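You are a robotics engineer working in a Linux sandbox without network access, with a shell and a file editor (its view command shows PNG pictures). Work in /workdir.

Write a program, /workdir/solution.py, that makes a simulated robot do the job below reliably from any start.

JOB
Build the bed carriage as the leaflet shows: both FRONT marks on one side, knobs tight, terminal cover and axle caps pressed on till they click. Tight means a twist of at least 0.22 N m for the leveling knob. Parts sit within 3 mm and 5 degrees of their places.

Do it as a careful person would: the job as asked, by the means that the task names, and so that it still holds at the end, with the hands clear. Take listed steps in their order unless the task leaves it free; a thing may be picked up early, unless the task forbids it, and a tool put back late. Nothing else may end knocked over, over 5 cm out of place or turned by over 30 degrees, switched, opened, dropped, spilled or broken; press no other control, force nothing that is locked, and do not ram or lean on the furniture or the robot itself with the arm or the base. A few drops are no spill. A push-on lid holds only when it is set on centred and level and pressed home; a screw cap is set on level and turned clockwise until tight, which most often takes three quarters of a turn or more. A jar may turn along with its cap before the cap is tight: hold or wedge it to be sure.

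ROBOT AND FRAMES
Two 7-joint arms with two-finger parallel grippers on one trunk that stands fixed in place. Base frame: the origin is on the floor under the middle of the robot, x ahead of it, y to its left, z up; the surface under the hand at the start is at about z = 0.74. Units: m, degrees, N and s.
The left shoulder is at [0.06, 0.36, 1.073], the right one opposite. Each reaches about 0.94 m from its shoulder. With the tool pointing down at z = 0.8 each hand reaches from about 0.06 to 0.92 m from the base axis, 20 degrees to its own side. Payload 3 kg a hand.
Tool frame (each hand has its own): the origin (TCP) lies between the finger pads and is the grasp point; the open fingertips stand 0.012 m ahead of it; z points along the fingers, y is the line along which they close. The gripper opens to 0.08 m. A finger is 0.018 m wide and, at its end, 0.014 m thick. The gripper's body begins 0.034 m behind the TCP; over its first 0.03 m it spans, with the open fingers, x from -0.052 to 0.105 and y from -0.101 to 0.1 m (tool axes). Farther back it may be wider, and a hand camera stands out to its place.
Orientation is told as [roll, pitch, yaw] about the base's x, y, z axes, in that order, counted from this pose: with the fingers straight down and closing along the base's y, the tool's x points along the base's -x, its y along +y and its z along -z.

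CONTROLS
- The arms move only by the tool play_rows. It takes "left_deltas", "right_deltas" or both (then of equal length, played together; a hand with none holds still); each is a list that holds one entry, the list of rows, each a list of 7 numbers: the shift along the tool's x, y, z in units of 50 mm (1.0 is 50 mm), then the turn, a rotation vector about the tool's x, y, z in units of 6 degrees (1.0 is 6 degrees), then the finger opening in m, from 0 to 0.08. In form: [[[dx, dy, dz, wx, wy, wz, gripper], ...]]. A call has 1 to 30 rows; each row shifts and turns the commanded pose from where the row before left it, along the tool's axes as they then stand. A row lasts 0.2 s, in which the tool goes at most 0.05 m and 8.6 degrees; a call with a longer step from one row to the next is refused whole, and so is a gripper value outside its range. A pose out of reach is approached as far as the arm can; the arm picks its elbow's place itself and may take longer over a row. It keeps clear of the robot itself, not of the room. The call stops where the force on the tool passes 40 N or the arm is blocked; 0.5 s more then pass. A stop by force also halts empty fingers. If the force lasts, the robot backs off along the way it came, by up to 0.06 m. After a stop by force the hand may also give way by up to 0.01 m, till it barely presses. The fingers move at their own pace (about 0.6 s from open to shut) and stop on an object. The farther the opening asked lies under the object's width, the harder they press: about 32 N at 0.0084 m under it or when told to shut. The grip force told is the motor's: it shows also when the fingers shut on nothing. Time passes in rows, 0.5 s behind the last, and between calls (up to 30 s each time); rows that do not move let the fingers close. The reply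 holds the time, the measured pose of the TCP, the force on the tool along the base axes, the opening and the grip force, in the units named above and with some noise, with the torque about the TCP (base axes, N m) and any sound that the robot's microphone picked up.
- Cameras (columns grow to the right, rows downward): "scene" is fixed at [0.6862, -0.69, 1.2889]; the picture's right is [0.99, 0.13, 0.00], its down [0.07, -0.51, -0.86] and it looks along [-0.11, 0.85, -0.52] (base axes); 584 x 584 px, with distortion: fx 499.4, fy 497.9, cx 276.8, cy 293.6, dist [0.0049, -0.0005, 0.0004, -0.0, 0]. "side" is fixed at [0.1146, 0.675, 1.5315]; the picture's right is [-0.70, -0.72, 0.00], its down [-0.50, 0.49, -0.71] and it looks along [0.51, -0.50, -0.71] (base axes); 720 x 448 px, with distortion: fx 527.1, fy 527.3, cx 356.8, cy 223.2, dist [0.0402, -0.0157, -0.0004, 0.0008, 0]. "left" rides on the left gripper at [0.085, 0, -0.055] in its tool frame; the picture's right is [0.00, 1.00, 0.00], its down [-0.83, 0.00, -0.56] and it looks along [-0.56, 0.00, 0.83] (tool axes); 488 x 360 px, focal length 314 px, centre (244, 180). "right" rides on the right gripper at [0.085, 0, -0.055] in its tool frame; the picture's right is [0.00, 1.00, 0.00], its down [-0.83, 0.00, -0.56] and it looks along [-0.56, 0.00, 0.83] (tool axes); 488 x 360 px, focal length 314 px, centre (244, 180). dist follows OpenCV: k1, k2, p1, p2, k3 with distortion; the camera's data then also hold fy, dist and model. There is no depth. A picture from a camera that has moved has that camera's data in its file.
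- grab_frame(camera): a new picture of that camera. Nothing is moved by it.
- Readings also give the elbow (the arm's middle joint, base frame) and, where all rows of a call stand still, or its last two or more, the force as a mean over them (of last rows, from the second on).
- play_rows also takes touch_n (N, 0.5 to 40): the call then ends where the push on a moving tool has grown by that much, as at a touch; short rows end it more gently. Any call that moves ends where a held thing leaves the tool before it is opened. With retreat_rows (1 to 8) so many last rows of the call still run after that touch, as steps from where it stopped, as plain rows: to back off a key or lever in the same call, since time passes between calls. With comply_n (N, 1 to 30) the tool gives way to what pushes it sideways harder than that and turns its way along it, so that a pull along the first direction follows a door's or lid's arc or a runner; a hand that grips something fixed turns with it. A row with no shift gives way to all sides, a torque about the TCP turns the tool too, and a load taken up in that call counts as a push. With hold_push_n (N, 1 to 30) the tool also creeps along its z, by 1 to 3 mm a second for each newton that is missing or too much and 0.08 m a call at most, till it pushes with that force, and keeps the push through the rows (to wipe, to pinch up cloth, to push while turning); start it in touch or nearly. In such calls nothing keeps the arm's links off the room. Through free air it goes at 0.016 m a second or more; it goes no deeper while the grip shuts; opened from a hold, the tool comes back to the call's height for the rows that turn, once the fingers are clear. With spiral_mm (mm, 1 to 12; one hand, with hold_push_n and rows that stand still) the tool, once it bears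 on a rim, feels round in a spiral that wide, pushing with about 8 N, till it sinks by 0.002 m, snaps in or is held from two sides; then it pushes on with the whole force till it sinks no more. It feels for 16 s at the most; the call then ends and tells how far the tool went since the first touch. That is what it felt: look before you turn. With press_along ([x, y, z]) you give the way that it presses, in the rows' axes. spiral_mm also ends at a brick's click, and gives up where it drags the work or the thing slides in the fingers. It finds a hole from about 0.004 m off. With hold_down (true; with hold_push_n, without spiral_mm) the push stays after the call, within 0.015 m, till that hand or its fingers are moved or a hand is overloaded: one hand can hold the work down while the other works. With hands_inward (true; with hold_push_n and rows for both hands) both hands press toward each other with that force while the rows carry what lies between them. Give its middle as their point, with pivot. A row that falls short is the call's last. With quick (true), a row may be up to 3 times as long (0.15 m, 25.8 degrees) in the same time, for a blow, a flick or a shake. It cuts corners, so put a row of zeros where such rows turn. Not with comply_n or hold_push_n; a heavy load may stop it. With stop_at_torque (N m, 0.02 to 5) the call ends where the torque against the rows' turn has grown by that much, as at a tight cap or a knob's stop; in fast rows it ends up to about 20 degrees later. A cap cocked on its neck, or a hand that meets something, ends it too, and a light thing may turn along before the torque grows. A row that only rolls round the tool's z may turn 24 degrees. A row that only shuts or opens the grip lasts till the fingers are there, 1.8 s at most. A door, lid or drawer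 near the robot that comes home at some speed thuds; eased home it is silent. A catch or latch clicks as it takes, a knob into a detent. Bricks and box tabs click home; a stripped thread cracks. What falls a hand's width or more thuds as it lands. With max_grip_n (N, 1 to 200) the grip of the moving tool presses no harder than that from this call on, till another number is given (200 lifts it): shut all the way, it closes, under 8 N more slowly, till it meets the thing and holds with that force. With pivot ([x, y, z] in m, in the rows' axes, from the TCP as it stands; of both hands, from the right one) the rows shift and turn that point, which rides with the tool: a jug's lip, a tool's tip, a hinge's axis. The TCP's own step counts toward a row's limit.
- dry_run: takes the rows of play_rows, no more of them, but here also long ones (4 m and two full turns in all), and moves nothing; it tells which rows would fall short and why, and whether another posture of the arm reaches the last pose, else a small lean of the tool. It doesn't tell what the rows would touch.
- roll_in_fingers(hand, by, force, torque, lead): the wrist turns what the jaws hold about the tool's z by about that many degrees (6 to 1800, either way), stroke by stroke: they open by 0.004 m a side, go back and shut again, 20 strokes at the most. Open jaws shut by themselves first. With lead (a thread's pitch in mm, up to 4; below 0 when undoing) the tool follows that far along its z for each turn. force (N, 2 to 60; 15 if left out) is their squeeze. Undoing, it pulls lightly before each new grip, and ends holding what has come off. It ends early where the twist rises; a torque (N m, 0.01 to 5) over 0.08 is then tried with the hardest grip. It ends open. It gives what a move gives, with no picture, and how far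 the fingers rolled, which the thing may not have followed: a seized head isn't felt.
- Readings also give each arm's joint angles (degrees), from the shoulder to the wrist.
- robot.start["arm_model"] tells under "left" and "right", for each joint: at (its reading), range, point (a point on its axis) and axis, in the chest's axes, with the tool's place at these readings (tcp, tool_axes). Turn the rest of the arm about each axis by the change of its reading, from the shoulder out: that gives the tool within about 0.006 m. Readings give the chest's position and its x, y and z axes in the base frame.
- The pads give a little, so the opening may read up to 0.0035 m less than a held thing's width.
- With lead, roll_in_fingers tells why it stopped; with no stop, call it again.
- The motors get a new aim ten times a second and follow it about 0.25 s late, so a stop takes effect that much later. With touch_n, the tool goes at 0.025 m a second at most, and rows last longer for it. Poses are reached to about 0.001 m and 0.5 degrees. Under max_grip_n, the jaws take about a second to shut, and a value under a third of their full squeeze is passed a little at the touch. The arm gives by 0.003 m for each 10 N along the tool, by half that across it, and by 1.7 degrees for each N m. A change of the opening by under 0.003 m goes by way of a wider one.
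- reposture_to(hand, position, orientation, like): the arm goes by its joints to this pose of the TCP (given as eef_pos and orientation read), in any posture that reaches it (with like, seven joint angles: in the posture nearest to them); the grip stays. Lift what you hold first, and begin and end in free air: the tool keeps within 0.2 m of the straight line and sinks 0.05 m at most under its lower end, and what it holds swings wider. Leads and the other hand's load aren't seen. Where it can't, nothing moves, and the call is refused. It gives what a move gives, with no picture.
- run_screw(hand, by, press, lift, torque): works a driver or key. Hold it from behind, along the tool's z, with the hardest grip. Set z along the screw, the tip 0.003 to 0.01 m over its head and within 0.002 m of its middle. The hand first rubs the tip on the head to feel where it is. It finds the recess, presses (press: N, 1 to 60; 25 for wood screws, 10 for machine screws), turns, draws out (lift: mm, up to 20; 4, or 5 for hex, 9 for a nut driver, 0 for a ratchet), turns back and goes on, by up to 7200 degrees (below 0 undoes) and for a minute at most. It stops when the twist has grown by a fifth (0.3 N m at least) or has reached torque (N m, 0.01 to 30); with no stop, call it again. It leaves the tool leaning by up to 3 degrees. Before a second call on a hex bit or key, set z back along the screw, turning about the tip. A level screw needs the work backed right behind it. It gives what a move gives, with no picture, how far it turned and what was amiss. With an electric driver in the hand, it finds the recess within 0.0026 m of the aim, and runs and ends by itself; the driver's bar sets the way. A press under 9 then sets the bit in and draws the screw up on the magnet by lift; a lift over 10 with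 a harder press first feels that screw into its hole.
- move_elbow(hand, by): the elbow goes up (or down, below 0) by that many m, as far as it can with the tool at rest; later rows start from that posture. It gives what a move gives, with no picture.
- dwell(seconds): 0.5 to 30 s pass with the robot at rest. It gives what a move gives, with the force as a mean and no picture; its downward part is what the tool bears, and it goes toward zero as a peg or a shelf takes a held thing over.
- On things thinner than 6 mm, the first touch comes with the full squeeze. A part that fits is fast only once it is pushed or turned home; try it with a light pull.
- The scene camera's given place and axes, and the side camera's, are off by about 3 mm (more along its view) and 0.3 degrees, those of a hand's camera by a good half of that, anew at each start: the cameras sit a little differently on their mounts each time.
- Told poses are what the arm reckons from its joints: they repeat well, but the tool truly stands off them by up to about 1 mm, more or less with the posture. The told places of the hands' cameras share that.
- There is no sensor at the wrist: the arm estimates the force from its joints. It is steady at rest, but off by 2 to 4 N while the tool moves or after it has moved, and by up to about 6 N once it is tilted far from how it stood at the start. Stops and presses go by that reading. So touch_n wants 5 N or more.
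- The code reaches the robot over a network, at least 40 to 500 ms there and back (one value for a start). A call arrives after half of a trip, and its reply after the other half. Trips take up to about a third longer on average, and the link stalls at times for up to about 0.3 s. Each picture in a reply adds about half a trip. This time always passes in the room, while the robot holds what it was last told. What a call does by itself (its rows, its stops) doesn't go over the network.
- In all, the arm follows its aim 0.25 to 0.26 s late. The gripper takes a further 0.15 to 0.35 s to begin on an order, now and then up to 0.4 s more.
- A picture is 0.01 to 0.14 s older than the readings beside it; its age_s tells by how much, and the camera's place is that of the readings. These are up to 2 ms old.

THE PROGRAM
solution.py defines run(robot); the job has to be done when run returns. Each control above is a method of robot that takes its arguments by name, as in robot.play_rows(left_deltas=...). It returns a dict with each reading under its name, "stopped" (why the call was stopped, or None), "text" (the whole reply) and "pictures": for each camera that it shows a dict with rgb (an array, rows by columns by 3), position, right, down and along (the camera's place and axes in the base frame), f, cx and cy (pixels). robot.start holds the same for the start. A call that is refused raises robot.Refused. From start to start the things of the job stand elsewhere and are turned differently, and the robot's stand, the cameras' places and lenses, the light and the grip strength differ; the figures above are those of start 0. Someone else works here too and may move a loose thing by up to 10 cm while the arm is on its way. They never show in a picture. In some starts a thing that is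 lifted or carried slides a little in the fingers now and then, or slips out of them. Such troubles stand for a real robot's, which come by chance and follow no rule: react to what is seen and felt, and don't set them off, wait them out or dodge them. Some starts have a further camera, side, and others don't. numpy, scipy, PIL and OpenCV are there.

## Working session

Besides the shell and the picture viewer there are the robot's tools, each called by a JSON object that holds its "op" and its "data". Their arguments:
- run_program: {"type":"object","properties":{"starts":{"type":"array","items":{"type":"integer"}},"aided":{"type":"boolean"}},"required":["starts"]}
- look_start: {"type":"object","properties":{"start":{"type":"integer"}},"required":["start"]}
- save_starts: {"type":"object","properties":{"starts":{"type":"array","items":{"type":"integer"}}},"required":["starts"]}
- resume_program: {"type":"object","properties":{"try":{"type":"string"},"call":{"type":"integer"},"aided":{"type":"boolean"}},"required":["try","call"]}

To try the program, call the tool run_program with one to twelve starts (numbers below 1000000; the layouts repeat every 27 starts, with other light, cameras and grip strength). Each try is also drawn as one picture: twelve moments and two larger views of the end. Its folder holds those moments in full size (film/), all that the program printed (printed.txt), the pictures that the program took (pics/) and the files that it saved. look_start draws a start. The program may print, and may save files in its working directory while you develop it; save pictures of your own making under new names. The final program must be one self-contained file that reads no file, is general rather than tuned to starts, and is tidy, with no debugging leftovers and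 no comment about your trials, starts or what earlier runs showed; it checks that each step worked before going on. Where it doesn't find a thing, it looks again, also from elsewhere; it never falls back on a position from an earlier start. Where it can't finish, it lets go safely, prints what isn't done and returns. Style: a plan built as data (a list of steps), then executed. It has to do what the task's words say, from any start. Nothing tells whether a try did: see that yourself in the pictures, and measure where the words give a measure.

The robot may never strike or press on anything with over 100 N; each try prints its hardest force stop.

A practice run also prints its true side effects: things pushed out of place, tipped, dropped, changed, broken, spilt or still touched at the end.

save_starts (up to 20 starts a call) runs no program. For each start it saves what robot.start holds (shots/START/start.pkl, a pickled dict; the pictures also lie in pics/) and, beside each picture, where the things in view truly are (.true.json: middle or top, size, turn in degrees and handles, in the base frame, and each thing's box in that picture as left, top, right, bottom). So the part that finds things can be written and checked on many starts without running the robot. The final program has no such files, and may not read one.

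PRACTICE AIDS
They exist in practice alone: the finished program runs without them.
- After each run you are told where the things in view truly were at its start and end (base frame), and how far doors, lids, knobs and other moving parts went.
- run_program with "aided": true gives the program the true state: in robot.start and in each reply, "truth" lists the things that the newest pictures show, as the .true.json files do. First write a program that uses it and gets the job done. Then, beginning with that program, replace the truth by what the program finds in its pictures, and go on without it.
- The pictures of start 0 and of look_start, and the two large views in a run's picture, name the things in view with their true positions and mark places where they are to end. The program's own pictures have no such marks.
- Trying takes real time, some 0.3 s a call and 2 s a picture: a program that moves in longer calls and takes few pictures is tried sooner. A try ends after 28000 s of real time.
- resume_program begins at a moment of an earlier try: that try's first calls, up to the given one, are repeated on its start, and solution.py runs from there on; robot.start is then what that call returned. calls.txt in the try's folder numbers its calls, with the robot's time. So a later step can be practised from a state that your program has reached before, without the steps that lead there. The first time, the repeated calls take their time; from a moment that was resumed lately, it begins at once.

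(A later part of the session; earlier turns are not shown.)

```bash
cd /workdir && tail -n +231 src/d_hand.py
```

```text
    thing: Thing
    width: float
    start: Pose
    end: Pose
    cost: float
    tidy: bool = True       # the thing is upright in the fingers, and so it is known how it comes to stand


def nearby(obstacles, at):
    return obstacles[np.hypot(*(obstacles - at)[:, :2].T) < 0.25]


def best_stance(hand, tools, width, obstacles):
    """The easiest of these poses that is in reach and has room, with its cost; or (None, infinity)."""
    boxes = gripper_boxes(width, width + PLAY)
    best, least = None, np.inf
    for cost, tool in sorted(((hand.effort(tool), tool) for tool in tools if hand.reaches(tool)), key=itemgetter(0)):
        if cost >= least:
            break
        room = room_around(tool, boxes, obstacles)
        cost += max(0, 7 * MM - room) / (2 * MM)
        if room >= ROOM and cost < least:
            best, least = tool, cost
    return best, least


def plan_transfer(bench, hands, things, place):
    """The easiest way to take one of these upright things to a place, or None."""
    best = None
    for thing in filter(bench.is_uncovered, things):
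        obstacles, yaws = bench.obstacles(but=thing), range(0, 360, thing.kind.symmetry or 15)
        at_start, at_end = nearby(obstacles, thing.pose.at), nearby(obstacles, place.at)
        able = [hand for hand in hands if max(apart(hand.shoulder, pose.at) for pose in (thing.pose, place)) < 0.92]
        for grip, hand in product(grips_for(thing.kind), able):
            cost = grip.cost + apart(thing.pose.at, place.at) + 0.5 * hand.resting
            if best and cost >= best.cost:
                continue
            start, start_cost = best_stance(hand, grip.tools(thing.pose, yaws), grip.width, at_start)
            end, end_cost = best_stance(hand, grip.tools(place, yaws) if start else [], grip.width, at_end)
            if end and (best is None or cost + start_cost + end_cost < best.cost):
                best = Transfer(hand, thing, grip.width, start, end, cost + start_cost + end_cost)
    return best


def plan_relay(bench, hands, thing, seat=None):
    """A way to move an upright thing to a free place, from which it can be taken to a seat if one is given."""
    near = thing.pose.at if seat is None else (thing.pose.at + seat.at) / 2 - (0.15, 0, 0)
    places = [place for place in bench.free_places(thing, near) if apart(place.at, thing.pose.at) > 0.04]
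    for place in places:
        if seat is None or plan_transfer(bench, hands, [Thing(thing.kind, place)], seat):
            transfer = plan_transfer(bench, hands, [thing], place)
            if transfer:
                return transfer
    return None


def level_grasps(thing):
    """Frames at a thing's middle, z up and y the line that fingers close on; with its width there, and if aslant."""
    kind, axes = thing.kind, thing.pose.axes
    if kind.symmetry:
        lines = [(axes[:, 0], kind.size[0]), (axes[:, 1], kind.size[1])]
    elif abs(axes[2, 2]) > 0.99:
        lines = [(turn('z', yaw)[:, 1], kind.size[0]) for yaw in range(0, 180, 15)]
    else:
        lines = [(np.cross(axes[:, 2], UP), kind.size[0])]
    lines.append((axes[:, 2], kind.solid[:, 2].max() / MM))
    square = [(Pose(thing.middle, turn('z', heading(line) + side)), width * MM, False)
              for line, width in lines if abs(line[2]) < 0.45 for side in (90, -90)]
    frames = [Pose(thing.middle, turn('z', yaw)) for yaw in range(0, 360, 15) if len(square) < 24]
    return square + [(frame, round(2 * abs(frame.local(thing.points())[:, 1]).max(), 3), True) for frame in frames]


def plan_tipping(bench, hands, thing):
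    """A way to take a thing that lies anyhow to a free place, if it can be so that it is nearer to upright; or None.

    The tool takes it leaning one way and lets go leaning the other, which turns it by up to a right angle.
    Where it is hemmed in, the fingers may close on it aslant and it is only carried.
    """
    kind, obstacles, margin = thing.kind, bench.obstacles(but=thing), 1.5 * MM * UP
    places = bench.free_places(thing, bench.bed.at + (-0.08, np.copysign(0.2, thing.pose.at[1] - bench.bed.at[1]), 0))
    at_start = nearby(obstacles, thing.pose.at)

    def hold(lean, offset):
        return Pose(-margin, tool_axes(0, lean)) * Pose([-offset[0] * MM, 0, -offset[1] * MM])

    @cache
    def start_for(hand, frame, width, lean, offset):
        return best_stance(hand, [frame * hold(lean, offset)], width, at_start)

    @cache
    def end_for(hand, height, width, lean, offset):
        for place, lift in product(places[:8], (0, 2, 4)):
            middle = place.shifted((height + lift) * MM * UP)
            tools = [middle.turned(yaw) * hold(lean, offset) for yaw in range(0, 360, 30)]
            end, cost = best_stance(hand, tools, width, nearby(obstacles, place.at))
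            if end:
                return end, cost + lift / 3
        return None, np.inf

    choices, leans = [], (-35, -30, -25, -20, -10, 0, 15, 30, 40, 45, 50, 55)
    for (frame, width, aslant), first, last in product(level_grasps(thing), leans, leans):
        if aslant and first != last:
            continue
        axes = turn('y', last - first) @ frame.axes.T @ thing.pose.axes
        tilt = angle(axes[:, 2], UP)
        tilt = min(tilt, 180 - tilt) if kind.mark is None else tilt
        rest = 90 * round(tilt / 90)
        if abs(tilt - rest) <= (13 if rest else 30) or first == last:
            height = -round(min((kind.hull - kind.middle) @ axes[2]) / MM)
            cost = (rest / 9 + abs(tilt - rest) / 5 + (abs(first) + abs(last)) / 60
                    + (26 if aslant else 20 * (rest > thing.tilt - 20 > 0)))
            choices += [(cost + abs(x) / 4 + z / 2, frame, width, first, last, (x, z), height)
                        for x, z in product((0, 3, -3, 6, -6, 7.5, -7.5), (4, 7, 9.5, 11.5))]
    best = None
    for (cost, frame, width, first, last, offset, height), hand in product(sorted(choices, key=itemgetter(0)), hands):
        if best and cost >= best.cost - 1:
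            break
        start, start_cost = start_for(hand, frame, width, first, offset)
        end, end_cost = end_for(hand, height, width, last, offset) if start else (None, np.inf)
        if end and (best is None or cost + start_cost + end_cost < best.cost):
            best = Transfer(hand, thing, width, start.shifted(margin), end.shifted(margin),
                            cost + start_cost + end_cost, tidy=False)
    return best


def plan_move(bench, hands, thing, seat=None):
    """A way to take any thing to a free place, or None."""
    if thing.upright and plan_transfer(bench, hands, [thing], thing.pose):
        return plan_relay(bench, hands, thing, seat)
    return plan_tipping(bench, hands, thing) if thing.kind is not PLATE and bench.is_uncovered(thing) else None


def plan_looks(bench, hands, thing):
    """Up to three (hand, pose) from which a thing is seen close by, from directions as unlike as can be."""
    obstacles = nearby(bench.obstacles(but=thing), thing.pose.at)
    around, boxes, options = obstacles - thing.middle, gripper_boxes(0, 0.08), []
    for hand, yaw, lean, distance in product(hands, range(0, 360, 20), (-10, 5, 25), (0.14, 0.2)):
        axes = tool_axes(yaw, lean)
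        tool = Pose(thing.middle - axes @ CAMERA([0, -0.01, distance]), axes)
        if hand.reaches(tool) and room_around(tool, boxes, obstacles) > 10 * MM:
            way = (tool(CAMERA.at) - thing.middle) / distance
            hidden = ((around @ way > 8 * MM) & (np.linalg.norm(np.cross(around, way), axis=1) < 7 * MM)).any()
            options.append((hand, tool, way, 4 * hand.effort(tool) + 200 * distance + 40 * hidden))
    chosen = []

    def cost_beside_chosen(option):
        hand, _, way, cost = option
        return (cost + 12 * sum(hand is not other[0] for other in chosen)
                - min([60] + [angle(way, other[2]) for other in chosen]))

    for _ in range(3 if options else 0):
        chosen.append(min(options, key=cost_beside_chosen))
    return sorted((option[:2] for option in chosen), key=lambda look: (look[0].resting, look[0].twist(look[1])))


def plan_strokes(hand, knob, obstacles):
    """The tool's pose at the start of a clockwise stroke on a knob, and that stroke's sweep; or (None, 0)."""
    best, sweep = None, 0
    for lean in (0, 10, -10, 15, 20, 25, 30, 35):
        grip, first, run = Grip(KNOB, 0, lean, 0, KNOB.tips[0]), None, 0
        boxes = gripper_boxes(grip.width, grip.width + PLAY)
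        top = hand.bearing(knob) + (90 if hand.sign > 0 else 200)
        for tool in grip.tools(Pose(knob), top - np.arange(0, 291, 5)):
            if hand.reaches(tool) and room_around(tool, boxes, obstacles) >= ROOM:
                first, run = (first, run + 5) if first else (tool, 0)
                if sweep < run <= 285:
                    best, sweep = first, run
            else:
                first = None
        if sweep >= 100:
            break
    return best, sweep
```

```bash
cd /workdir && cat src/e_job.py; cat dev/hooks.py dev/fast.py
```

```text
# ---------------------------------------------------------------- the job

class Builder:
    def __init__(self, robot):
        self.robot = robot
        self.hands = [Hand(robot, 'left'), Hand(robot, 'right')]
        self.hand = self.hands[0]
        self.bench = None

    # ---- getting about

    def park(self, hand):
        self.travel(hand, hand.rest, 0.08)
        if hand.wound > 15:
            hand.unwind()

    def use(self, hand):
        """Makes this the working hand, in a posture that it can work from; the other goes to its rest."""
        for other in self.hands:
            if other is not hand and not other.resting:
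                self.park(other)
        if hand.wound > 50:
            self.park(hand)
        self.hand = hand
        return hand

    def travel(self, hand, goal, gap=None):
        """Goes up, across and down to a pose; where the straight way is not free, by a point nearer the robot."""
        height, boxes = CRUISE, gripper_boxes(0, 0.08)
        if hand.load and hand.load.kind is PLATE:
            height, boxes = CRUISE + 0.02, np.vstack([boxes, [[(-0.095, -0.001, -0.03), (0.095, 0.08, 0.03)]]])
        start, end = (pose.at_height(max(pose.at[2], height)) for pose in (hand.aim, goal))
        obstacles = self.bench.tall_things() if self.bench else np.zeros((0, 3))
        routes = [[start, end]]
        for back in (0.05, 0.1, 0.16, 0.22):
            via = (start.at + end.at) / 2 - (back, 0, 0)
            routes.append([start, Pose(via, start.axes), Pose(via, end.axes), end])
        route = next((route for route in routes if all(
            hand.stretch(pose) < STRETCH + MM and room_around(pose, boxes, obstacles) > 5 * MM
            for pose in hand.path(route)[len(hand.path(route[:1])):])), routes[-1])
        pace = 0.03 if hand.load else 0.045
        hand.move(hand.rows(route[:1]) + hand.rows(route[1:], gap, pace) + hand.rows([goal], pace=0.025))

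    def rise(self):
        self.travel(self.hand, self.hand.aim.at_height(max(self.hand.aim.at[2], CRUISE + 0.02)))

    def look(self):
        return self.hand.look(self.bench and self.bench.bed)

    def look_from(self, hand, eye, lean=10):
        """A picture with the hand's camera at this point, or as near to it as the arm gets."""
        axes = tool_axes(0, lean)
        pose = Pose(eye - axes @ CAMERA.at, axes)
        while hand.stretch(pose) > STRETCH - 0.014:
            pose = pose.shifted((hand.shoulder - pose.at) * (0.01, 0.01, 0))
        self.travel(self.use(hand), pose, 0.08)
        return self.look()

    def close_looks(self, thing):
        """Yields pictures of a thing from a few sides."""
        for hand, pose in plan_looks(self.bench, self.hands, thing):
            self.travel(self.use(hand), pose, 0.08)
            yield self.look()

    # ---- finding things

    def sweep(self, back=0.17, lean=10):
        """Pictures of the whole work area, in their order from left to right."""
        views = []
        for hand in sorted(self.hands, key=lambda hand: hand is not self.hand):
            views += [self.look_from(hand, self.bench.bed.at + (-back, y, 0.36), lean)
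                      for y in ((0.12, 0.27, 0.42) if hand.sign > 0 else (-0.03, -0.18, -0.33))]
        return sorted(views, key=lambda view: -view.eye.at[1])

    def survey(self, _):
        """Finds the fixtures and the loose parts."""
        bed = spot_bed([View(picture, opening=0.08 if name in ('left', 'right') else None)
                        for name, picture in self.robot.start['pictures'].items()])
        for hand, x in product(self.hands, (0.4, 0.55)):
            bed = bed or spot_bed([self.look_from(hand, [x, 0.12 * hand.sign, TABLE + 0.42])])
        if bed is None:
            raise Setback('the bed was not found')
        self.bench = bench = Bench(bed)
        for outlook in OUTLOOKS:
            views = self.sweep(*outlook)
            bed, share = fit_bed(views[1:-1], bench.bed, (8, 8, 0, 0, 0, 4))
            bench.leaflet = bench.leaflet or find_leaflet(views, bed.at)
            if share > 0.5 and bench.leaflet:
                break
        if share <= 0.5:
            raise Setback('the edges of the bed were not made out')
        bench.bed = lettered_side(views, bed, (0, 90, 180, 270),
                                  np.vstack([patch(-63, -57, y, y + 18, 0, 1) for y in (22, -40)]))
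        bench.stand = find_stand(views, bench.bed.at)
        for thing in bench.take_stock(views):
            thing.known = True

    def inspect(self, thing):
        """Makes out how a small thing lies from close pictures; it is forgotten if they show no such part."""
        bench = self.bench
        bench.loose.remove(thing)
        views = list(self.close_looks(thing))
        others = [other for other in bench.parts(thing.kind) if other.known]
        patches = [[pixel for pixel in bench.patches(view, thing.kind)
                    if not any(view.covers(other.points(), pixel) for other in others)] for view in views]
        pose = make_out(views, patches, thing.kind, thing.middle)
        if pose:
            bench.loose.append(Thing(thing.kind, pose, distance=0.2, trusted=True))

    def known_parts(self, kind):
        """The loose parts of a kind, after a close look at all that may be a missing one."""
        while self.bench.doubtful(kind):
            self.inspect(self.bench.doubtful(kind)[0])
        return [thing for thing in self.bench.parts(kind) if thing.known]

    def locate_bed(self, view):
        """Corrects the bed's pose from close by, which also takes out the small errors of this arm."""
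        pose, share = fit_bed([view], self.bench.bed, (2, 2, 0, 0, 0, 0.1), (9, 4, 2))
        if share > 0.4 and apart(pose.at, self.bench.bed.at) < 4 * MM:
            self.bench.bed = pose

    def is_seated(self, step, view):
        self.locate_bed(view)
        seat = self.bench.seat(step)
        if step.kind is PLATE:
            pose, share = fit_plate([view], seat, (3, 3, 2, 1, 1, 1), (9, 4, 2))
            return share > 0.5 and np.linalg.norm(pose.at - seat.at) < 10 * MM
        return view.filling(step.kind, seat)[0] > (0.35 if step.kind.clicks else 0.6)

    # ---- handling

    def pick(self, transfer):
        """Looks at the thing from just above and takes it; returns False if it does not lie as was thought."""
        bench, hand, thing, kind = self.bench, self.use(transfer.hand), transfer.thing, transfer.thing.kind
        hold, extra = thing.pose.inverse() * transfer.start, 0.03 if kind is PLATE else 0
        self.travel(hand, transfer.start.at_height(max(CRUISE + extra, transfer.start.at[2] + 0.06)),
                    transfer.width + PLAY + extra / 10)
        view = self.look()
        hand.mishaps.append(transfer.start)
        if kind is PLATE or thing.trusted:
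            thing.known, thing.trusted = bench.update(thing, view) or thing.trusted, False
        else:
            thing.known = thing in bench.notice(view)
        start, boxes = thing.pose * hold, gripper_boxes(transfer.width, transfer.width + PLAY)
        if not thing.known or room_around(start, boxes, bench.obstacles(but=thing)) < ROOM - MM:
            return False
        thing.known = False
        self.travel(hand, start.shifted((0.04 + extra / 3) * UP))
        if hand.feel([start], 8, 5 * MM) and hand.pose.at[2] > start.at[2] + 1.5 * MM:
            raise Setback(f'the hand met something on its way to the {kind.name}')
        hand.shut(kind.squeeze if kind is PLATE else GENTLE)
        narrowest = transfer.width if transfer.tidy else kind.thickness
        if not narrowest - 4 * MM < hand.opening < transfer.width + 1.5 * MM:
            raise Setback(f'the fingers did not shut on the {kind.name}')
        hand.mishaps.pop()
        bench.loose.remove(thing)
        held = hand.pose.inverse() * thing.pose
        hand.load = Thing(kind, held.shifted([0, -held(kind.middle)[1], 0]))
        hand.feel([hand.aim.shifted(bench.way_out(thing))], 8, 3 * MM)
        return True

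    def set_down(self, end, known):
        """Lowers the held part until it stands, at about this pose of the tool, and lets go."""
        hand = self.hand
        self.travel(hand, end.shifted(0.04 * UP))
        hand.feel([end.shifted(-MM * UP)], 6, 2.5 * MM)
        self.bench.loose.append(Thing(hand.load.kind, hand.pose * hand.load.pose, known, distance=0.5))
        hand.let_go()
        self.rise()

    def rearrangement(self, step, moved):
        """A transfer that brings a part for this step nearer to being mounted, or None."""
        bench, hands = self.bench, self.hands
        parts = self.known_parts(step.kind)
        transfer = next(filter(None, (plan_move(bench, hands, thing, bench.seat(step)) for thing in parts)), None)
        if transfer or moved is None:
            return transfer
        spots = [thing.middle for thing in parts] + [bench.seat(step).at]
        for thing in sorted(bench.loose, key=lambda thing: thing.kind is not PLATE):
            in_the_way = thing not in parts and any(apart(thing.middle, spot) < 0.07 for spot in spots)
            if thing.known and thing.kind not in moved and (in_the_way or thing.kind is PLATE is not step.kind):
                transfer = plan_move(bench, hands, thing)
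                if transfer:
                    moved += [PLATE] if thing.kind is PLATE else []
                    return transfer
        return None

    def fetch(self, step):
        """Takes a part for this step. Where none can go straight to its seat, it looks about and rearranges things."""
        bench, outlooks, moved = self.bench, list(OUTLOOKS), None
        for _ in range(20):
            ready = [thing for thing in self.known_parts(step.kind) if thing.upright]
            direct = plan_transfer(bench, self.hands, ready, bench.seat(step))
            transfer = direct or self.rearrangement(step, moved)
            if transfer is None:
                if not outlooks:
                    break
                bench.take_stock(self.sweep(*outlooks.pop(0)))
                moved = moved or []
            elif self.pick(transfer):
                if direct:
                    return transfer
                self.set_down(transfer.end, transfer.tidy)
        raise Setback(f'no {step.kind.name} was found that can be taken')

    def put_on(self, step, end):
        """Takes the held part over its seat, lines the two up, and feels it home."""
        hand, kind = self.hand, step.kind
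        over = (kind.entry + 12) * MM * UP
        self.travel(hand, end.shifted(over))
        hand.shut(kind.squeeze)
        for spiral in (4, 7):
            view = self.look()
            self.locate_bed(view)
            if kind is PLATE:
                measure_slide(hand, view)
            seat = self.bench.seat(step)
            axes = seat.axes if kind is PLATE else end.axes @ hand.load.pose.axes
            goal = Pose(seat.at, axes) * hand.load.pose.inverse()
            hand.heard_click = False
            hand.feel([goal.shifted(over - 3 * MM * UP), goal.shifted(-MM * UP)], 5, 2.5 * MM)
            caught, height = False, np.inf
            while not hand.heard_click and hand.pose.at[2] < height - 4 * MM:
                height = hand.pose.at[2]
                if not kind.clicks and height < goal.at[2] + 2 * MM:
                    return
                caught = hand.search(10, spiral)
            if hand.heard_click or caught and not kind.clicks and hand.pose.at[2] < goal.at[2] + 8 * MM:
                return
            if hand.feel([hand.aim.shifted(6 * MM * UP)], 8, 1.5 * MM) and kind.clicks:
                return
            hand.move(hand.rows([goal.shifted(over)], pace=0.01))
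        raise Setback(f'the {kind.name} did not go on')

    # ---- the steps

    def bring_in(self, step):
        """Moves to a free place each part of a kind that the carriage, once built, would leave no room to take."""
        bench, seat = self.bench, self.bench.seat(next(later for later in MOUNTINGS if later.kind is step.kind))
        for _ in range(8):
            plans = (plan_move(bench, self.hands, thing, seat) for thing in self.known_parts(step.kind)
                     if not (thing.upright and plan_transfer(bench.finished(), self.hands, [thing], thing.pose)))
            transfer = next(filter(None, plans), None)
            if transfer is None:
                return
            if self.pick(transfer):
                self.set_down(transfer.end, transfer.tidy)

    def mount(self, step):
        self.put_on(step, self.fetch(step).end)
        self.hand.let_go()
        self.rise()
        views = chain([self.look()], self.close_looks(Thing(step.kind, self.bench.seat(step))))
        if not any(self.is_seated(step, view) for view in views):
            raise Setback(f'the {step.kind.name} is not seen in its place')
        self.bench.mounted[step.seat] = Thing(step.kind, self.bench.seat(step))

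    def tighten(self, step):
        """Runs a knob down its stud stroke by stroke, until it is so tight that the pads slip on it."""
        knob = self.bench.mounted[step.seat]
        home, obstacles = self.bench.seat(step).shifted(-THREAD * UP), self.bench.obstacles(but=knob)
        hand, start, sweep = max(((hand, *plan_strokes(hand, home.at, obstacles)) for hand in self.hands),
                                 key=lambda plan: min(plan[2], 60) + (plan[0] is self.hand))
        if sweep < 30:
            raise Setback('no hand has room to turn the knob')
        wide = KNOB.size[0] * MM + PLAY
        axis, rate = (UP, 24) if start.axes[2, 2] < -0.999 else (-UP @ start.axes, 8.5)

        def rolls(degrees, gap):
            count = int(np.ceil(abs(degrees) / rate))
            return [[0, 0, 0, *axis * degrees / count / 6, gap]] * count

        def grip():
            hand.move(hand.rows([start], wide))
            hand.shut(KNOB.squeeze)
            if abs(hand.opening - KNOB.size[0] * MM) > 4 * MM:
                raise Setback('the fingers did not shut on the knob')

        def stroke():
            """Grips, turns, opens and turns back; returns whether the turn met a torque."""
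            grip()
            stopped = hand.play(rolls(sweep, 0) + [[0] * 6 + [wide]] + rolls(-sweep, wide), stop_at_torque=0.3)
            if stopped:
                hand.let_go(wide)
            return stopped

        def holds_fast():
            """Whether the knob is seen to stand still while the fingers turn by one and a half flutes."""
            grip()
            before = flutes(self.look(), home)
            hand.play(hand.rows([Pose(start.at, turn('z', -27) @ start.axes)]))
            change = flutes(self.look(), home) * np.conj(before)
            hand.let_go(wide)
            return change.real > max(0.5 * abs(change), 3e-5)

        self.travel(self.use(hand), start, wide)
        for turned in range(sweep, 2 * RUN_DOWN, sweep):
            if (stroke() or turned > RUN_DOWN) and any(holds_fast() for _ in range(2)):
                knob.pose = home
                self.rise()
                return
        raise Setback('the knob did not get tight')

    def recover(self):
        """Gets the working hand empty and clear."""
        hand, bench = self.hand, self.bench
        hand.aim = hand.pose
        try:
            if hand.load:
                self.rise()
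                thing = Thing(hand.load.kind, hand.pose * hand.load.pose)
                ends = [place.turned(yaw) * Pose(axes=thing.pose.axes) * hand.load.pose.inverse()
                        for place in bench.free_places(thing, bench.bed.at - (0.15, 0, 0)) for yaw in (0, 180)]
                end, _ = best_stance(hand, ends, hand.opening, bench.obstacles())
                self.set_down(end or hand.aim.at_height(TABLE + 0.02), known=False)
        finally:
            hand.let_go()
        self.rise()

    def carry_out(self, step):
        for attempt in range(6):
            try:
                if attempt:
                    self.recover()
                if attempt and step.kind:
                    self.bench.take_stock(self.sweep())
                return getattr(self, step.action)(step)
            except (Setback, self.robot.Refused) as setback:
                print(f'{step}: {setback}')
        raise Setback(f'it could not {step}')

    def withdraw(self):
        """Lets go of what is still held and takes both hands clear."""
        for hand in sorted(self.hands, key=lambda hand: hand is not self.hand):
            try:
                if hand.gap == 0:
                    self.recover()
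                self.travel(hand, hand.rest, 0.08)
            except (Setback, self.robot.Refused) as setback:
                print(f'the {hand.side} hand did not get back to its rest: {setback}')


def measure_slide(hand, view):
    """Notes where the held plate has got to, if it has slid in the fingers."""
    expected = hand.pose * hand.load.pose
    pose, share = fit_plate([view], expected, (5, 0.3, 2, 0.3, 0.7, 0.3), (14, 8, 4, 2))
    if share > 0.4 and apart(pose.at, expected.at) > 2 * MM:
        hand.load.pose = hand.pose.inverse() * expected.shifted((pose.at - expected.at) * (1, 1, 0))


def run(robot):
    builder, todo = Builder(robot), list(PLAN)
    try:
        while todo:
            builder.carry_out(todo[0])
            print(f'done: {todo.pop(0)}')
    except (Setback, robot.Refused) as setback:
        print(f'stopped, because {setback}; not done: ' + '; '.join(map(str, todo)))
    builder.withdraw()

# ================= development hooks (not part of the final program)
import pickle as _pk, time as _time, traceback as _tb
np.set_printoptions(precision=1, suppress=True, linewidth=220)
_S = {'t': 0, 'n': 0, 'truth': {}, 'call': 0}
_print = print
def _log(*a):
    with open('log.txt', 'a') as f: _print(f"[{_S['t']:.0f} c{_S['call']}]", *a, file=f)
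def print(*a, **k): a[0].startswith('stopped') and _print(a[0][:90]); _log(*(a if a[0].startswith('done') else ('SETBACK', *a)))
def _truth(kind, at):
    T = [t for t in _S.get('last', []) if t['name'] == kind.name]
    if not T: return None
    return min(T, key=lambda t: np.linalg.norm(np.array(t['centre']) - at))
def _err(kind, pose):
    c = pose([0, 0, 0.0145 if kind is PLATE else kind.solid[:, 2].max() / 2]); t = _truth(kind, c)
    return '' if t is None else f"err {(c - t['centre']) * 1e3} tilt {t['tilt']} yaw {t['yaw']} foot {t['foot_top_z'][0]}"
class _Robot:
    def __init__(s, r): s.r, s.start, s.Refused = r, r.start, r.Refused
    def __getattr__(s, n):
        f = getattr(s.r, n)
        def g(**k):
            r = f(**k); _S['call'] += 1; _S['t'] = r.get('t', _S['t'])
            if n == 'grab_frame':
                _S['last'] = r.get('truth', []); _S['reply'] = r
                for t in _S['last']:
                    if not any(u['name'] == t['name'] and np.linalg.norm(np.array(u['centre']) - t['centre']) < .004 for u in _S['truth'].values()):
                        _S['truth'][len(_S['truth'])] = t
                        if _S['call'] > 16 and t['foot_top_z'][0] < .752 or 15 < t['tilt'] < 170: _log('   TRUTH new', t['name'], t['centre'], 'tilt', t['tilt'])
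            elif n == 'play_rows':
                h = 'left' if 'left_deltas' in k else 'right'; _S['Tz'] = r[h + '_ft_torque'][2]; _S['grip'] = r[h + '_grasp_force']
                x = [l for l in r['text'].split('\n') if not l.startswith(('t:', 'left_', 'right_', 'chest', 'left joints', 'right joints', 'stops so'))]
                x = [l.replace("the force on the tool changed by as much as was asked; the commanded pose now lies on the row's line, as far along as the tool got", 'TOUCH').replace('the commanded pose is now the measured one', 'SYNC').replace('stopped in ', '').replace(f' ({h} hand)', '').replace(f'the {h} tool went since the first touch', 'went').replace('it sank and bears again, or is held from two sides', 'SANK') for l in x]
                o = {a: b for a, b in k.items() if a in ('touch_n', 'hold_push_n', 'stop_at_torque')}
                q = r[h + '_joint angles']
                if max(abs(q[0]), abs(q[2])) > 75 and _S['t'] > _S.get('qt', 0) + 25: _S['qt'] = _S['t']; _log('   JOINTS', h, q, np.array(r[h + '_eef_pos']) * 1e3, r[h + '_orientation'], r[h + '_elbow'])
                if x or (o and 'stop_at_torque' not in o): _log('    ', h[0], len(k[h + '_deltas'][0]), o, np.array(r[h + '_eef_pos']) * 1e3, r[h + '_orientation'], 'F', r[h + '_ft_force'], *(['T', r[h + '_ft_torque']] if 'stop_at_torque' in o else []), 'o', r[h + '_opening'], x or '')
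            return r
        return g
def _wrap(cls, name, after=None, before=None):
    f = getattr(cls, name)
    def g(*a, **k):
        b = before and before(*a, **k); r = f(*a, **k)
        if after: after(r, b, *a, **k)
        return r
    setattr(cls, name, g)
def _yaw(p): return round(float(np.degrees(np.arctan2(p.axes[1, 0], p.axes[0, 0]))), 2)
def _tilt(p): return round(float(angle(p.axes[:, 2], UP)))
def _looked(v, b, h, *a):
    ld = h.load and (h.load.kind.name, h.load.pose.at, h.load.pose.axes)
    _pk.dump(dict(pictures=_S['reply']['pictures'], truth=_S['last'], mount=h.mount, gain=h.gain, opening=h.opening, pose=(h.pose.at, h.pose.axes), load=ld), open(f"v{_S['call']:03d}.pkl", 'wb'))
_wrap(Hand, 'look', _looked)
def _moved(r, b, h, rows):
    e = (h.pose.at - h.aim.at) * 1e3; a = np.degrees(Rotation.from_matrix(h.pose.axes.T @ h.aim.axes).magnitude())
    if np.linalg.norm(e) > 1.8 or a > 1.2 or _S['call'] - b > (len(rows) + 29) // 30: _log('   OFF AIM', _S['call'] - b, h.side, e, round(a, 1), h.aim.at * 1e3, h.angles(h.aim), round(h.stretch(h.aim), 3))
_wrap(Hand, 'move', _moved, lambda h, rows: _S['call'])
def _stock(r, b, B, v):
    _log('stock', ' | '.join(f"{k.name.split()[1]} " + ' '.join(f"({t.pose.at[0]*1e3:.0f},{t.pose.at[1]*1e3:.0f}{'' if t.known else '!'})" for t in B.parts(k) if t in r or t.known) + f" +{sum(t not in r and not t.known for t in B.parts(k))}?" for k in (PLATE,) + SMALL_KINDS if B.wanted(k)).replace(' +0?', ''))
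_wrap(Bench, 'take_stock', _stock)
def _bench(r, b, s, _):
    B = s.bench
    _log('bed', B.bed.at * 1e3, _yaw(B.bed), 'stand', B.stand and ((B.stand.at - B.bed.at) * 1e3, _yaw(B.stand)), 'leaflet', B.leaflet and ((B.leaflet.at - B.bed.at) * 1e3, _yaw(B.leaflet)), 'mounts', [h.mount * 1e3 for h in s.hands])
_wrap(Builder, 'survey', _bench)
def _picked(r, b, s, t):
    h = t.hand
    _log('  picked' if r else '  NOT PICKED', t.thing.kind.name, h.side, '' if t.tidy else 'UNTIDY', f'lean {h.angles(t.start)[1]:.0f}>{h.angles(t.end)[1]:.0f} yaw {h.angles(t.start)[2]:.0f}>{h.angles(t.end)[2]:.0f} cost {t.cost:.1f}', 'held', h.load and h.load.middle * 1e3, t.thing.pose.at * 1e3, _err(t.thing.kind, t.thing.pose), 'o', h.opening, t.thing.known)
_wrap(Builder, 'pick', _picked)
def _inspected(r, b, s, t):
    n = [x for x in s.bench.loose if x not in b]
    _log('  INSPECTED', t.kind.name, t.middle * 1e3, '->', *([n[0].middle * 1e3, 'tilt', _tilt(n[0].pose), _err(t.kind, n[0].pose)] if n else ['nothing', _err(t.kind, t.pose)]))
_wrap(Builder, 'inspect', _inspected, lambda s, t: list(s.bench.loose))
_wrap(Builder, 'set_down', lambda r, b, s, end, known: _log('  SET DOWN', s.bench.loose[-1].kind.name, s.bench.loose[-1].middle * 1e3, 'tilt', _tilt(s.bench.loose[-1].pose)))
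_fit0 = fit
def fit(*a, **k):
    r = _fit0(*a, **k); _S['share'] = round(float(r[1]), 2); _S['fit'] = r[0]; return r
_wrap(Builder, 'locate_bed', lambda r, b, s, v: _log('  bed local', s.bench.bed.at * 1e3, _yaw(s.bench.bed), _S['share'], s.hand.load and 'load ' + _err(s.hand.load.kind, s.hand.pose * s.hand.load.pose) or ''))
_ms0 = measure_slide
def measure_slide(h, v):
    b = h.pose * h.load.pose; _ms0(h, v); _log('  plate in hand', (_S['fit'].at - b.at) * 1e3, _S['share'])
_wrap(Builder, 'is_seated', lambda r, b, s, step, v: _log('  seated', r, _S['share'] if step.kind is PLATE else np.array(v.filling(step.kind, s.bench.seat(step))) * 100, _err(step.kind, s.bench.seat(step))))
_wrap(Builder, 'put_on', lambda r, b, s, step, t: _log('  on at', ((s.hand.pose * s.hand.load.pose).at - s.bench.seat(step).at) * 1e3, 'click', s.hand.heard_click))
_fl0 = flutes
def flutes(v, k):
    c = _fl0(v, k); t = _truth(KNOB, k(KNOB.middle))
    _log('  flutes', round(abs(c), 3), 'at', round(np.degrees(-np.angle(c)) / 20, 1), 'fit', (_S['fit'].at - k(KNOB.middle)) * 1e3, *(['true', round(wrap(20 * (t['yaw'] - _yaw(k))) / 20, 1), t['yaw'], t['foot_top_z']] if t else []), 'Tz', _S['Tz'], 'grip', _S['grip'])
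    return c
_run0 = run
def run(robot):
    t0 = _time.time()
    try: _run0(_Robot(robot))
    except Exception: _log(_tb.format_exc()); _print('CRASH')
    _log('wall', round(_time.time() - t0))
_wrap(Hand, 'unwind', lambda r, b, h: _log('  UNWOUND', h.side, b[0], '->', h.joints, round(_S['t'] - b[1], 1)), lambda h: (h.joints, _S['t']))

# ---- dev: no tightening
THREAD = 0.0
Builder.tighten = lambda s, step: None
```

```bash
cd /workdir/tmp && cat s1.py && python3 s1.py 2>&1 | tail -50; cat sum.sh; cat ld.py; cat sf.py
```

```text
import glob,re,numpy as np,os,sys
num=lambda s:[float(x) for x in re.findall(r'-?\d+\.?\d*',s)]
for d in sorted(glob.glob('/workdir/runs/0[12][4-901]_start*')):
    if not os.path.exists(d+'/log.txt') or (len(sys.argv)>1 and sys.argv[1] not in d): continue
    L=open(d+'/log.txt').read().split('\n')
    for i,l in enumerate(L):
        if 'left the tool' in l:
            j=max(k for k in range(i) if '  picked' in L[k]); p=L[j]
            m=re.search(r'picked (\w+ \w+) .*?lean (\S+) yaw (-?\d+)>.*?held \[(.*?)\] \[(.*?)\].* o ([\d.]+)',p)
            if not m: print(d[-12:],'?',p[:100]); continue
            at=np.array(num(m[5])); yaw=np.radians(float(m[3]))
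            h=re.search(r'(\d+) \{.*?\} \[(.*?)\].* o ([\d.]+) .*row (\d+)',l)
            new=[x for x in L[i:i+40] if 'TRUTH new '+m[1] in x]
            s=''
            if new:
                c=np.array(num(re.search(r'\[[^c]*?\]',new[0][8:])[0]))*1e3; dd=(c-at)[:2]
                s=f"along x {dd@[np.cos(yaw),np.sin(yaw)]:.0f} along y {dd@[-np.sin(yaw),np.cos(yaw)]:.0f} z {c[2]:.0f} {new[0].split('] ')[-1]}"
            hd=(np.array(num(h[2]))-at)
            print(d[-12:],m[1].split()[1],'lean',m[2],'row',h[4],'/',h[1],'ncalls',int(re.search(r'c(\d+)',l)[1])-int(re.search(r'c(\d+)',p)[1]),f"hand x {hd[:2]@[np.cos(yaw),np.sin(yaw)]:.0f} y {hd[:2]@[-np.sin(yaw),np.cos(yaw)]:.0f} z {hd[2]:.0f}",'o',m[6],'>',h[3],'|',s)
/014_start12 wheel lean -20>-20 row 8 / 8 ncalls 1 hand x 130 y 145 z 90 o 0.0238 > 0.0 | 
/014_start14 knob lean -0>-0 row 7 / 9 ncalls 1 hand x 45 y 128 z 95 o 0.0355 > 0.0211 | along x 4 along y -7 z 747 tilt 0
/014_start14 knob lean -0>-0 row 1 / 1 ncalls 13 hand x 191 y -7 z 27 o 0.0355 > 0.0352 | along x 45 along y -54 z 758 tilt 90
/014_start14 knob lean -0>-0 row 7 / 10 ncalls 1 hand x 74 y 107 z 95 o 0.0358 > 0.0195 | along x -16 along y -49 z 747 tilt 180
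/014_start14 knob lean -25>55 row 3 / 17 ncalls 2 hand x -2 y 51 z 46 o 0.0355 > 0.0269 | along x 45 along y 51 z 747 tilt 0
/014_start14 wheel lean -0>-0 row 1 / 1 ncalls 13 hand x 362 y -110 z 14 o 0.023 > 0.0234 | along x 235 along y -146 z 752 tilt 90
/014_start14 wheel lean -0>-0 row 5 / 5 ncalls 1 hand x 29 y 20 z 73 o 0.0237 > 0.0166 | along x -171 along y 3 z 745 tilt 180
/014_start14 wheel lean -0>-0 row 9 / 9 ncalls 1 hand x 132 y 134 z 94 o 0.0234 > 0.0045 | along x 95 along y -61 z 745 tilt 0
/014_start16 wheel lean -10>-10 row 9 / 9 ncalls 1 hand x 49 y 238 z 85 o 0.0229 > 0.0141 | 
/018_start36 cover lean -10>-10 row 8 / 16 ncalls 1 hand x -55 y -40 z 95 o 0.0307 > 0.0132 | along x 22 along y 87 z 747 tilt 180
/018_start42 knob lean -10>-10 row 7 / 13 ncalls 1 hand x 36 y 84 z 94 o 0.0354 > 0.022 | along x -4 along y 37 z 747 tilt 180
/018_start42 knob lean -20>-20 row 9 / 9 ncalls 1 hand x 31 y 142 z 94 o 0.0352 > 0.0238 | along x 6 along y 37 z 747 tilt 0
/018_start44 spacer lean -0>-0 row 1 / 1 ncalls 13 hand x -185 y -194 z 22 o 0.0157 > 0.0157 | along x -150 along y -325 z 749 tilt 0
/018_start46 spacer lean -0>-0 row 1 / 1 ncalls 13 hand x 20 y -52 z 22 o 0.0158 > 0.0153 | 
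/018_start49 spacer lean -0>-0 row 1 / 1 ncalls 13 hand x -75 y 3 z 20 o 0.0156 > 0.0156 | 
/019_start54 wheel lean -0>-0 row 8 / 15 ncalls 1 hand x -12 y 138 z 95 o 0.0238 > 0.0086 | along x -5 along y 39 z 745 tilt 180
/019_start55 spacer lean -0>-0 row 15 / 15 ncalls 1 hand x 135 y -316 z 82 o 0.0157 > 0.0 | along x 101 along y -235 z 749 tilt 0
/019_start58 knob lean -0>-0 row 1 / 1 ncalls 51 hand x -80 y -4 z 14 o 0.0354 > 0.0356 | 
/019_start59 spacer lean -0>-0 row 1 / 1 ncalls 13 hand x -174 y 241 z 21 o 0.0158 > 0.0155 | 
/019_start61 knob lean -0>-0 row 8 / 13 ncalls 1 hand x -43 y 121 z 94 o 0.0355 > 0.0299 | along x -13 along y -76 z 756 tilt 144
/019_start72 cover lean -0>-0 row 11 / 14 ncalls 1 hand x 135 y -130 z 96 o 0.0308 > 0.027 | along x 73 along y 44 z 747 tilt 0
/019_start72 wheel lean -0>-0 row 7 / 12 ncalls 1 hand x -39 y 100 z 96 o 0.0234 > 0.0076 | along x 28 along y -83 z 745 tilt 180
/019_start74 wheel lean -0>-0 row 7 / 13 ncalls 1 hand x -13 y 102 z 95 o 0.0232 > 0.0086 | along x -3 along y -66 z 745 tilt 180
021_start136 knob lean -0>-0 row 6 / 6 ncalls 1 hand x 89 y 15 z 79 o 0.0355 > 0.0189 | along x -5 along y -45 z 747 tilt 180
021_start136 wheel lean -0>-0 row 13 / 16 ncalls 1 hand x -23 y 275 z 95 o 0.0231 > 0.0024 | along x -12 along y 151 z 745 tilt 0
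021_start137 cover lean -0>-0 row 9 / 12 ncalls 1 hand x 159 y -16 z 94 o 0.0307 > 0.0161 | along x 247 along y -627 z 10 tilt 90
021_start143 cover lean -0>-0 row 1 / 1 ncalls 12 hand x -194 y 42 z 23 o 0.0307 > 0.0154 | 
021_start147 wheel lean -20>-20 row 8 / 12 ncalls 1 hand x 18 y 124 z 95 o 0.0232 > 0.016 | along x -12 along y 3 z 745 tilt 0
021_start148 plate lean -9>-0 row 11 / 17 ncalls 1 hand x 54 y -163 z 102 o 0.0536 > 0.0 | along x 11 along y -75 z 768 tilt 10
021_start148 plate lean -10>-0 row 8 / 14 ncalls 1 hand x 43 y -97 z 100 o 0.0534 > 0.0 | along x -1 along y 4 z 768 tilt 10
#!/bin/bash
# sum.sh run : troubles only
for d in /workdir/runs/$1_start${3:-*}; do echo "== $d picks $(grep -c '  picked' $d/log.txt) done $(grep -c 'done:' $d/log.txt)"; grep -E "SETBACK|SKIPPED|left the tool|seated False|Traceback|Error|wall|force on|blocked|short by|INSPECTED|NOT PICKED|SET DOWN|JOINTS" $d/log.txt | sed -E 's/leveling |terminal |silicone |guide |axle |carriage //g; s/INSPECTED ([a-z]+) \[[^]]*\] -> /I \1 /; s/ yaw [-0-9.]+ foot/ foot/; s/ +/ /g' | cut -c1-${2:-170}; done
import sys,pickle,glob,re,numpy as np,cv2
sys.path.insert(0,'/workdir')
import main as M
from main import *
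np.set_printoptions(precision=1,suppress=True,linewidth=200)
def bed_of(r):
    m=re.search(r'\] bed \[ *([-\d.]+) +([-\d.]+) +[\d.]+ *\] ([-\d.]+)',open(f'/workdir/runs/{r}/log.txt').read())
    return Pose([float(m[1])*MM,float(m[2])*MM,BED_TOP],turn('z',float(m[3])))
def bench_of(r):
    l=[x for x in open(f'/workdir/runs/{r}/log.txt') if '] bed [' in x][0]; b=Bench(bed_of(r))
    for n in ('stand','leaflet'):
        m=re.search(n+r' \(array\(\[(.*?)\]\), ([-\d.]+)\)',l)
        if m: setattr(b,n,Pose(b.bed.at+MM*np.array([float(x) for x in m[1].split(',')]),turn('z',float(m[2]))))
    return b
def load(r,n,bed=True):
    d=pickle.load(open(f'/workdir/runs/{r}/v{int(n):03d}.pkl','rb'))
    v=View(list(d['pictures'].values())[0],d['mount'],d['gain'],d['opening'],bed_of(r) if bed else None); d['tool']=Pose(*d['pose']); d['side']=list(d['pictures'])[0]
    return v,d
def calls(r): return sorted(int(f.split('/v')[-1][:-4]) for f in glob.glob(f'/workdir/runs/{r}/v*.pkl'))
KINDS={k.name:k for k in SMALL_KINDS+(PLATE,)}
class _R: Refused=KeyError
def builder(r):
    R=_R(); R.start=pickle.load(open('/workdir/shots/0/start.pkl','rb')); B=Builder(R); B.bench=bench_of(r)
    for h in B.hands: h.aim=h.rest
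    return B
import json
def _pic(f):
    p=json.load(open(f[:-4]+'.json')); p['rgb']=cv2.imread(f)[...,::-1].copy(); return p
def loadp(r,n,bed=None,opening=0.05):
    f=glob.glob(f'/workdir/runs/{r}/pics/{int(n):03d}_*.png')[0]; side=f.split('_')[-1][:-4]
    m,g=calibrate(_pic(f'/workdir/runs/{r}/pics/000_{side}.png'))
    return View(_pic(f),m,g,opening,bed)
from ld import *
kind=[k for n,k in KINDS.items() if sys.argv[1] in n][0]; cols=int(sys.argv[2]); sc=float(sys.argv[3]); ims=[]
for f in sys.argv[4:]:
    r,n=f.split(':'); v,d=load(r,n); b=bench_of(r); b.mounted={(0,0,18):Thing(PLATE,b.bed*Pose([0,0,.018]))}
    im=np.uint8(np.clip(v.rgb,0,255))[...,::-1].copy(); F=cv2.cvtColor(np.uint8(np.clip(v.field(kind),0,1)*255),8)
    for p in b.patches(v,kind): cv2.circle(F,tuple(np.int32(p)),4,(0,0,255),-1)
    cv2.putText(im,f,(4,14),0,.5,(0,255,255),1); ims.append(cv2.resize(np.vstack([im,F]),None,fx=sc,fy=sc))
while len(ims)%cols: ims.append(ims[0]*0)
cv2.imwrite('a.png',np.vstack([np.hstack(ims[i:i+cols]) for i in range(0,len(ims),cols)]))
```

```bash
cd /workdir && grep -n "SETBACK\|INSPECTED\|NOT PICKED\|TRUTH" runs/021_start137/log.txt | cut -c1-220 | head -30; head -30 runs/021_start137/log.txt | cut -c1-240
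```

```text
7:[30 c20] SETBACK mount the terminal cover at (69, 0): the terminal cover left the fingers
9:[36 c25]    TRUTH new terminal cover [0.561, -0.573, 0.01] tilt 90
20:[125 c88] SETBACK mount the terminal cover at (69, 0): no terminal cover was found that can be taken
27:[182 c126]    TRUTH new carriage plate [0.675, 0.429, 0.754] tilt 0
32:[214 c153] SETBACK mount the terminal cover at (69, 0): no terminal cover was found that can be taken
41:[297 c215] SETBACK mount the terminal cover at (69, 0): no terminal cover was found that can be taken
50:[379 c277] SETBACK mount the terminal cover at (69, 0): no terminal cover was found that can be taken
60:[467 c341] SETBACK mount the terminal cover at (69, 0): no terminal cover was found that can be taken
61:[467 c341] SETBACK stopped, because it could not mount the terminal cover at (69, 0); not done: mount the terminal cover at (69, 0); mount the silicone spacer at (62, 68); mount the silicone spacer at (62, -68); mount
[15 c14] stock plate (674,372) | cover (521,100!) | spacer (552,217!) (583,173!) (511,37!) (826,124!) | knob (512,-96!) (503,-177!) (648,-199!) (659,-261!) | wheel (536,-18!) (558,-204!) (785,-175!) | cap (742,-167!) (689,-328!) (819,-67!)
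[15 c14] bed [660.5  10.2 753. ] -0.09 stand (array([ 10., 254., -13.]), 0.0) leaflet (array([226.3, -87.2, -13. ]), 4.29) mounts [array([1.2, 0.5, 3.6]), array([ 1.5, -0. , -0.1])]
[15 c14] done: survey the table
[26 c18]      r 8 {'touch_n': 8} [520.2  99.  754.9] [0.0, 0.3, -18.4] F [0.7, -0.3, 0.1] o 0.0401 
[28 c19]   picked terminal cover right  lean -0>-0 yaw -18>-0 cost 2.8 held [0.3 0.  8. ] [520.3  99.9 740. ] err [ 0.3  0.9 -0.1] tilt 0 yaw -108.0 foot 0.74 o 0.0307 False
[30 c20]      r 12 {} [666.6  35.1 834.2] [-0.1, 0.2, -5.8] F [0.5, -2.3, -0.5] o 0.0161 ['heard: thud, thud', 'row 9: the held thing left the tool; SYNC']
[30 c20] SETBACK mount the terminal cover at (69, 0): the terminal cover left the fingers
[33 c23]    OFF AIM 2 right [-0.1  0.2 -0.1] 0.2 [666.5  35.2 855. ] [-0.1  0.2 -5.8] 0.637
[36 c25]    TRUTH new terminal cover [0.561, -0.573, 0.01] tilt 90
[47 c36] stock plate (674,372) | cover  | spacer (553,216) (583,173) (511,37) (826,124) | knob (512,-96) (503,-177) (648,-199) (659,-261) | wheel (539,-22) (558,-204) (785,-175) | cap (741,-167) (689,-328) (819,-67)
[63 c49] stock plate (674,372) | cover  | spacer (553,216) (583,173) (511,37) (826,124) | knob (512,-96) (503,-177) (648,-199) (659,-261) | wheel (539,-22) (558,-204) (785,-175) | cap (741,-167) (689,-328) (819,-67)
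[76 c54]      l 11 {'touch_n': 8} [674.5 372.9 759.1] [0.7, -6.6, -156.9] F [1.4, -0.3, 1.1] o 0.066 
[78 c55]   picked carriage plate left  lean -7>-0 yaw -157>0 cost 3.0 held [-0.  -0.   6.9] [673.7 372.4 750.4] err [-0.9  1.3  0.8] tilt 7 yaw 113.0 foot 0.74 o 0.0538 False
[88 c57]      l 17 {'touch_n': 6} [671.  284.5 767.8] [0.0, -0.1, 0.2] F [0.9, -1.3, -1.3] o 0.0538 ['row 17: TOUCH']
[91 c59]   SET DOWN carriage plate [671.1 284.5 760.9] tilt 0
[100 c68]   UNWOUND left [7.5, 14.3, -22.2, 111.7, 6.3, 55.3, -17.8] -> [-13.1, 13.3, -0.5, 112.1, 0.2, 54.8, -13.7] 2.4
[105 c70]    OFF AIM 2 right [-0.3  0.4 -0.4] 0.1 [ 652.1  -26.4 1027. ] [ 0. 25.  0.] 0.698
[108 c75] stock plate (671,284) | cover  | spacer (553,216) (583,173) (511,37) (826,124) | knob (512,-96) (503,-177) (647,-199) (660,-261) | wheel (539,-22) (557,-204) (784,-175) | cap (741,-168) (689,-328) (818,-67)
[125 c88] stock plate (672,284) | cover  | spacer (553,216) (583,173) (511,37) (826,124) | knob (512,-96) (503,-177) (647,-199) (660,-261) | wheel (539,-22) (557,-204) (784,-175) | cap (741,-168) (689,-328) (818,-67)
[125 c88] SETBACK mount the terminal cover at (69, 0): no terminal cover was found that can be taken
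[142 c102] stock plate (671,284) | cover  | spacer (553,216) (583,173) (511,37) (826,124) | knob (512,-96) (503,-177) (647,-199) (660,-261) | wheel (539,-22) (557,-204) (784,-175) | cap (741,-168) (689,-328) (818,-67)
[160 c115] stock plate (671,284) | cover  | spacer (553,216) (583,173) (511,37) (826,124) | knob (512,-96) (503,-177) (647,-199) (660,-261) | wheel (539,-22) (557,-204) (784,-175) | cap (741,-168) (689,-328) (818,-67)
[169 c119]      l 11 {'touch_n': 8} [671.7 285.5 771.4] [0.5, -0.3, 0.3] F [2.4, -0.9, 0.7] o 0.0658 
[171 c120]   picked carriage plate left  lean 0>-0 yaw 0>-0 cost 1.3 held [ 0.9  0.  10.8] [670.7 284.3 758.6] err [-0.4  1.3  1.1] tilt 0 yaw -90.0 foot 0.758 o 0.0535 False
[178 c122]      l 17 {'touch_n': 6} [675.5 429.2 753.5] [0.4, -0.3, 0.2] F [0.3, -0.7, -0.8] o 0.0535 
[180 c124]   SET DOWN carriage plate [674.6 429.3 742.7] tilt 0
[182 c126]    TRUTH new carriage plate [0.675, 0.429, 0.754] tilt 0
[194 c137] stock plate (675,430) | cover  | spacer (553,216) (583,173) (511,37) (826,124) | knob (512,-96) (503,-177) (647,-199) (660,-261) | wheel (539,-22) (557,-204) (784,-175) | cap (741,-168) (689,-328) (817,-66)
[207 c146]   UNWOUND right [5.1, 14.1, -19.7, 111.9, 5.7, 55.1, -17.2] -> [-13.0, 13.3, -0.3, 112.0, -0.1, 54.7, -13.2] 2.3
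[210 c148]    OFF AIM 2 left [0.1 0.5 0.2] 0.2 [ 485.5  130.4 1058.1] [ 0. -0.  0.] 0.44
```

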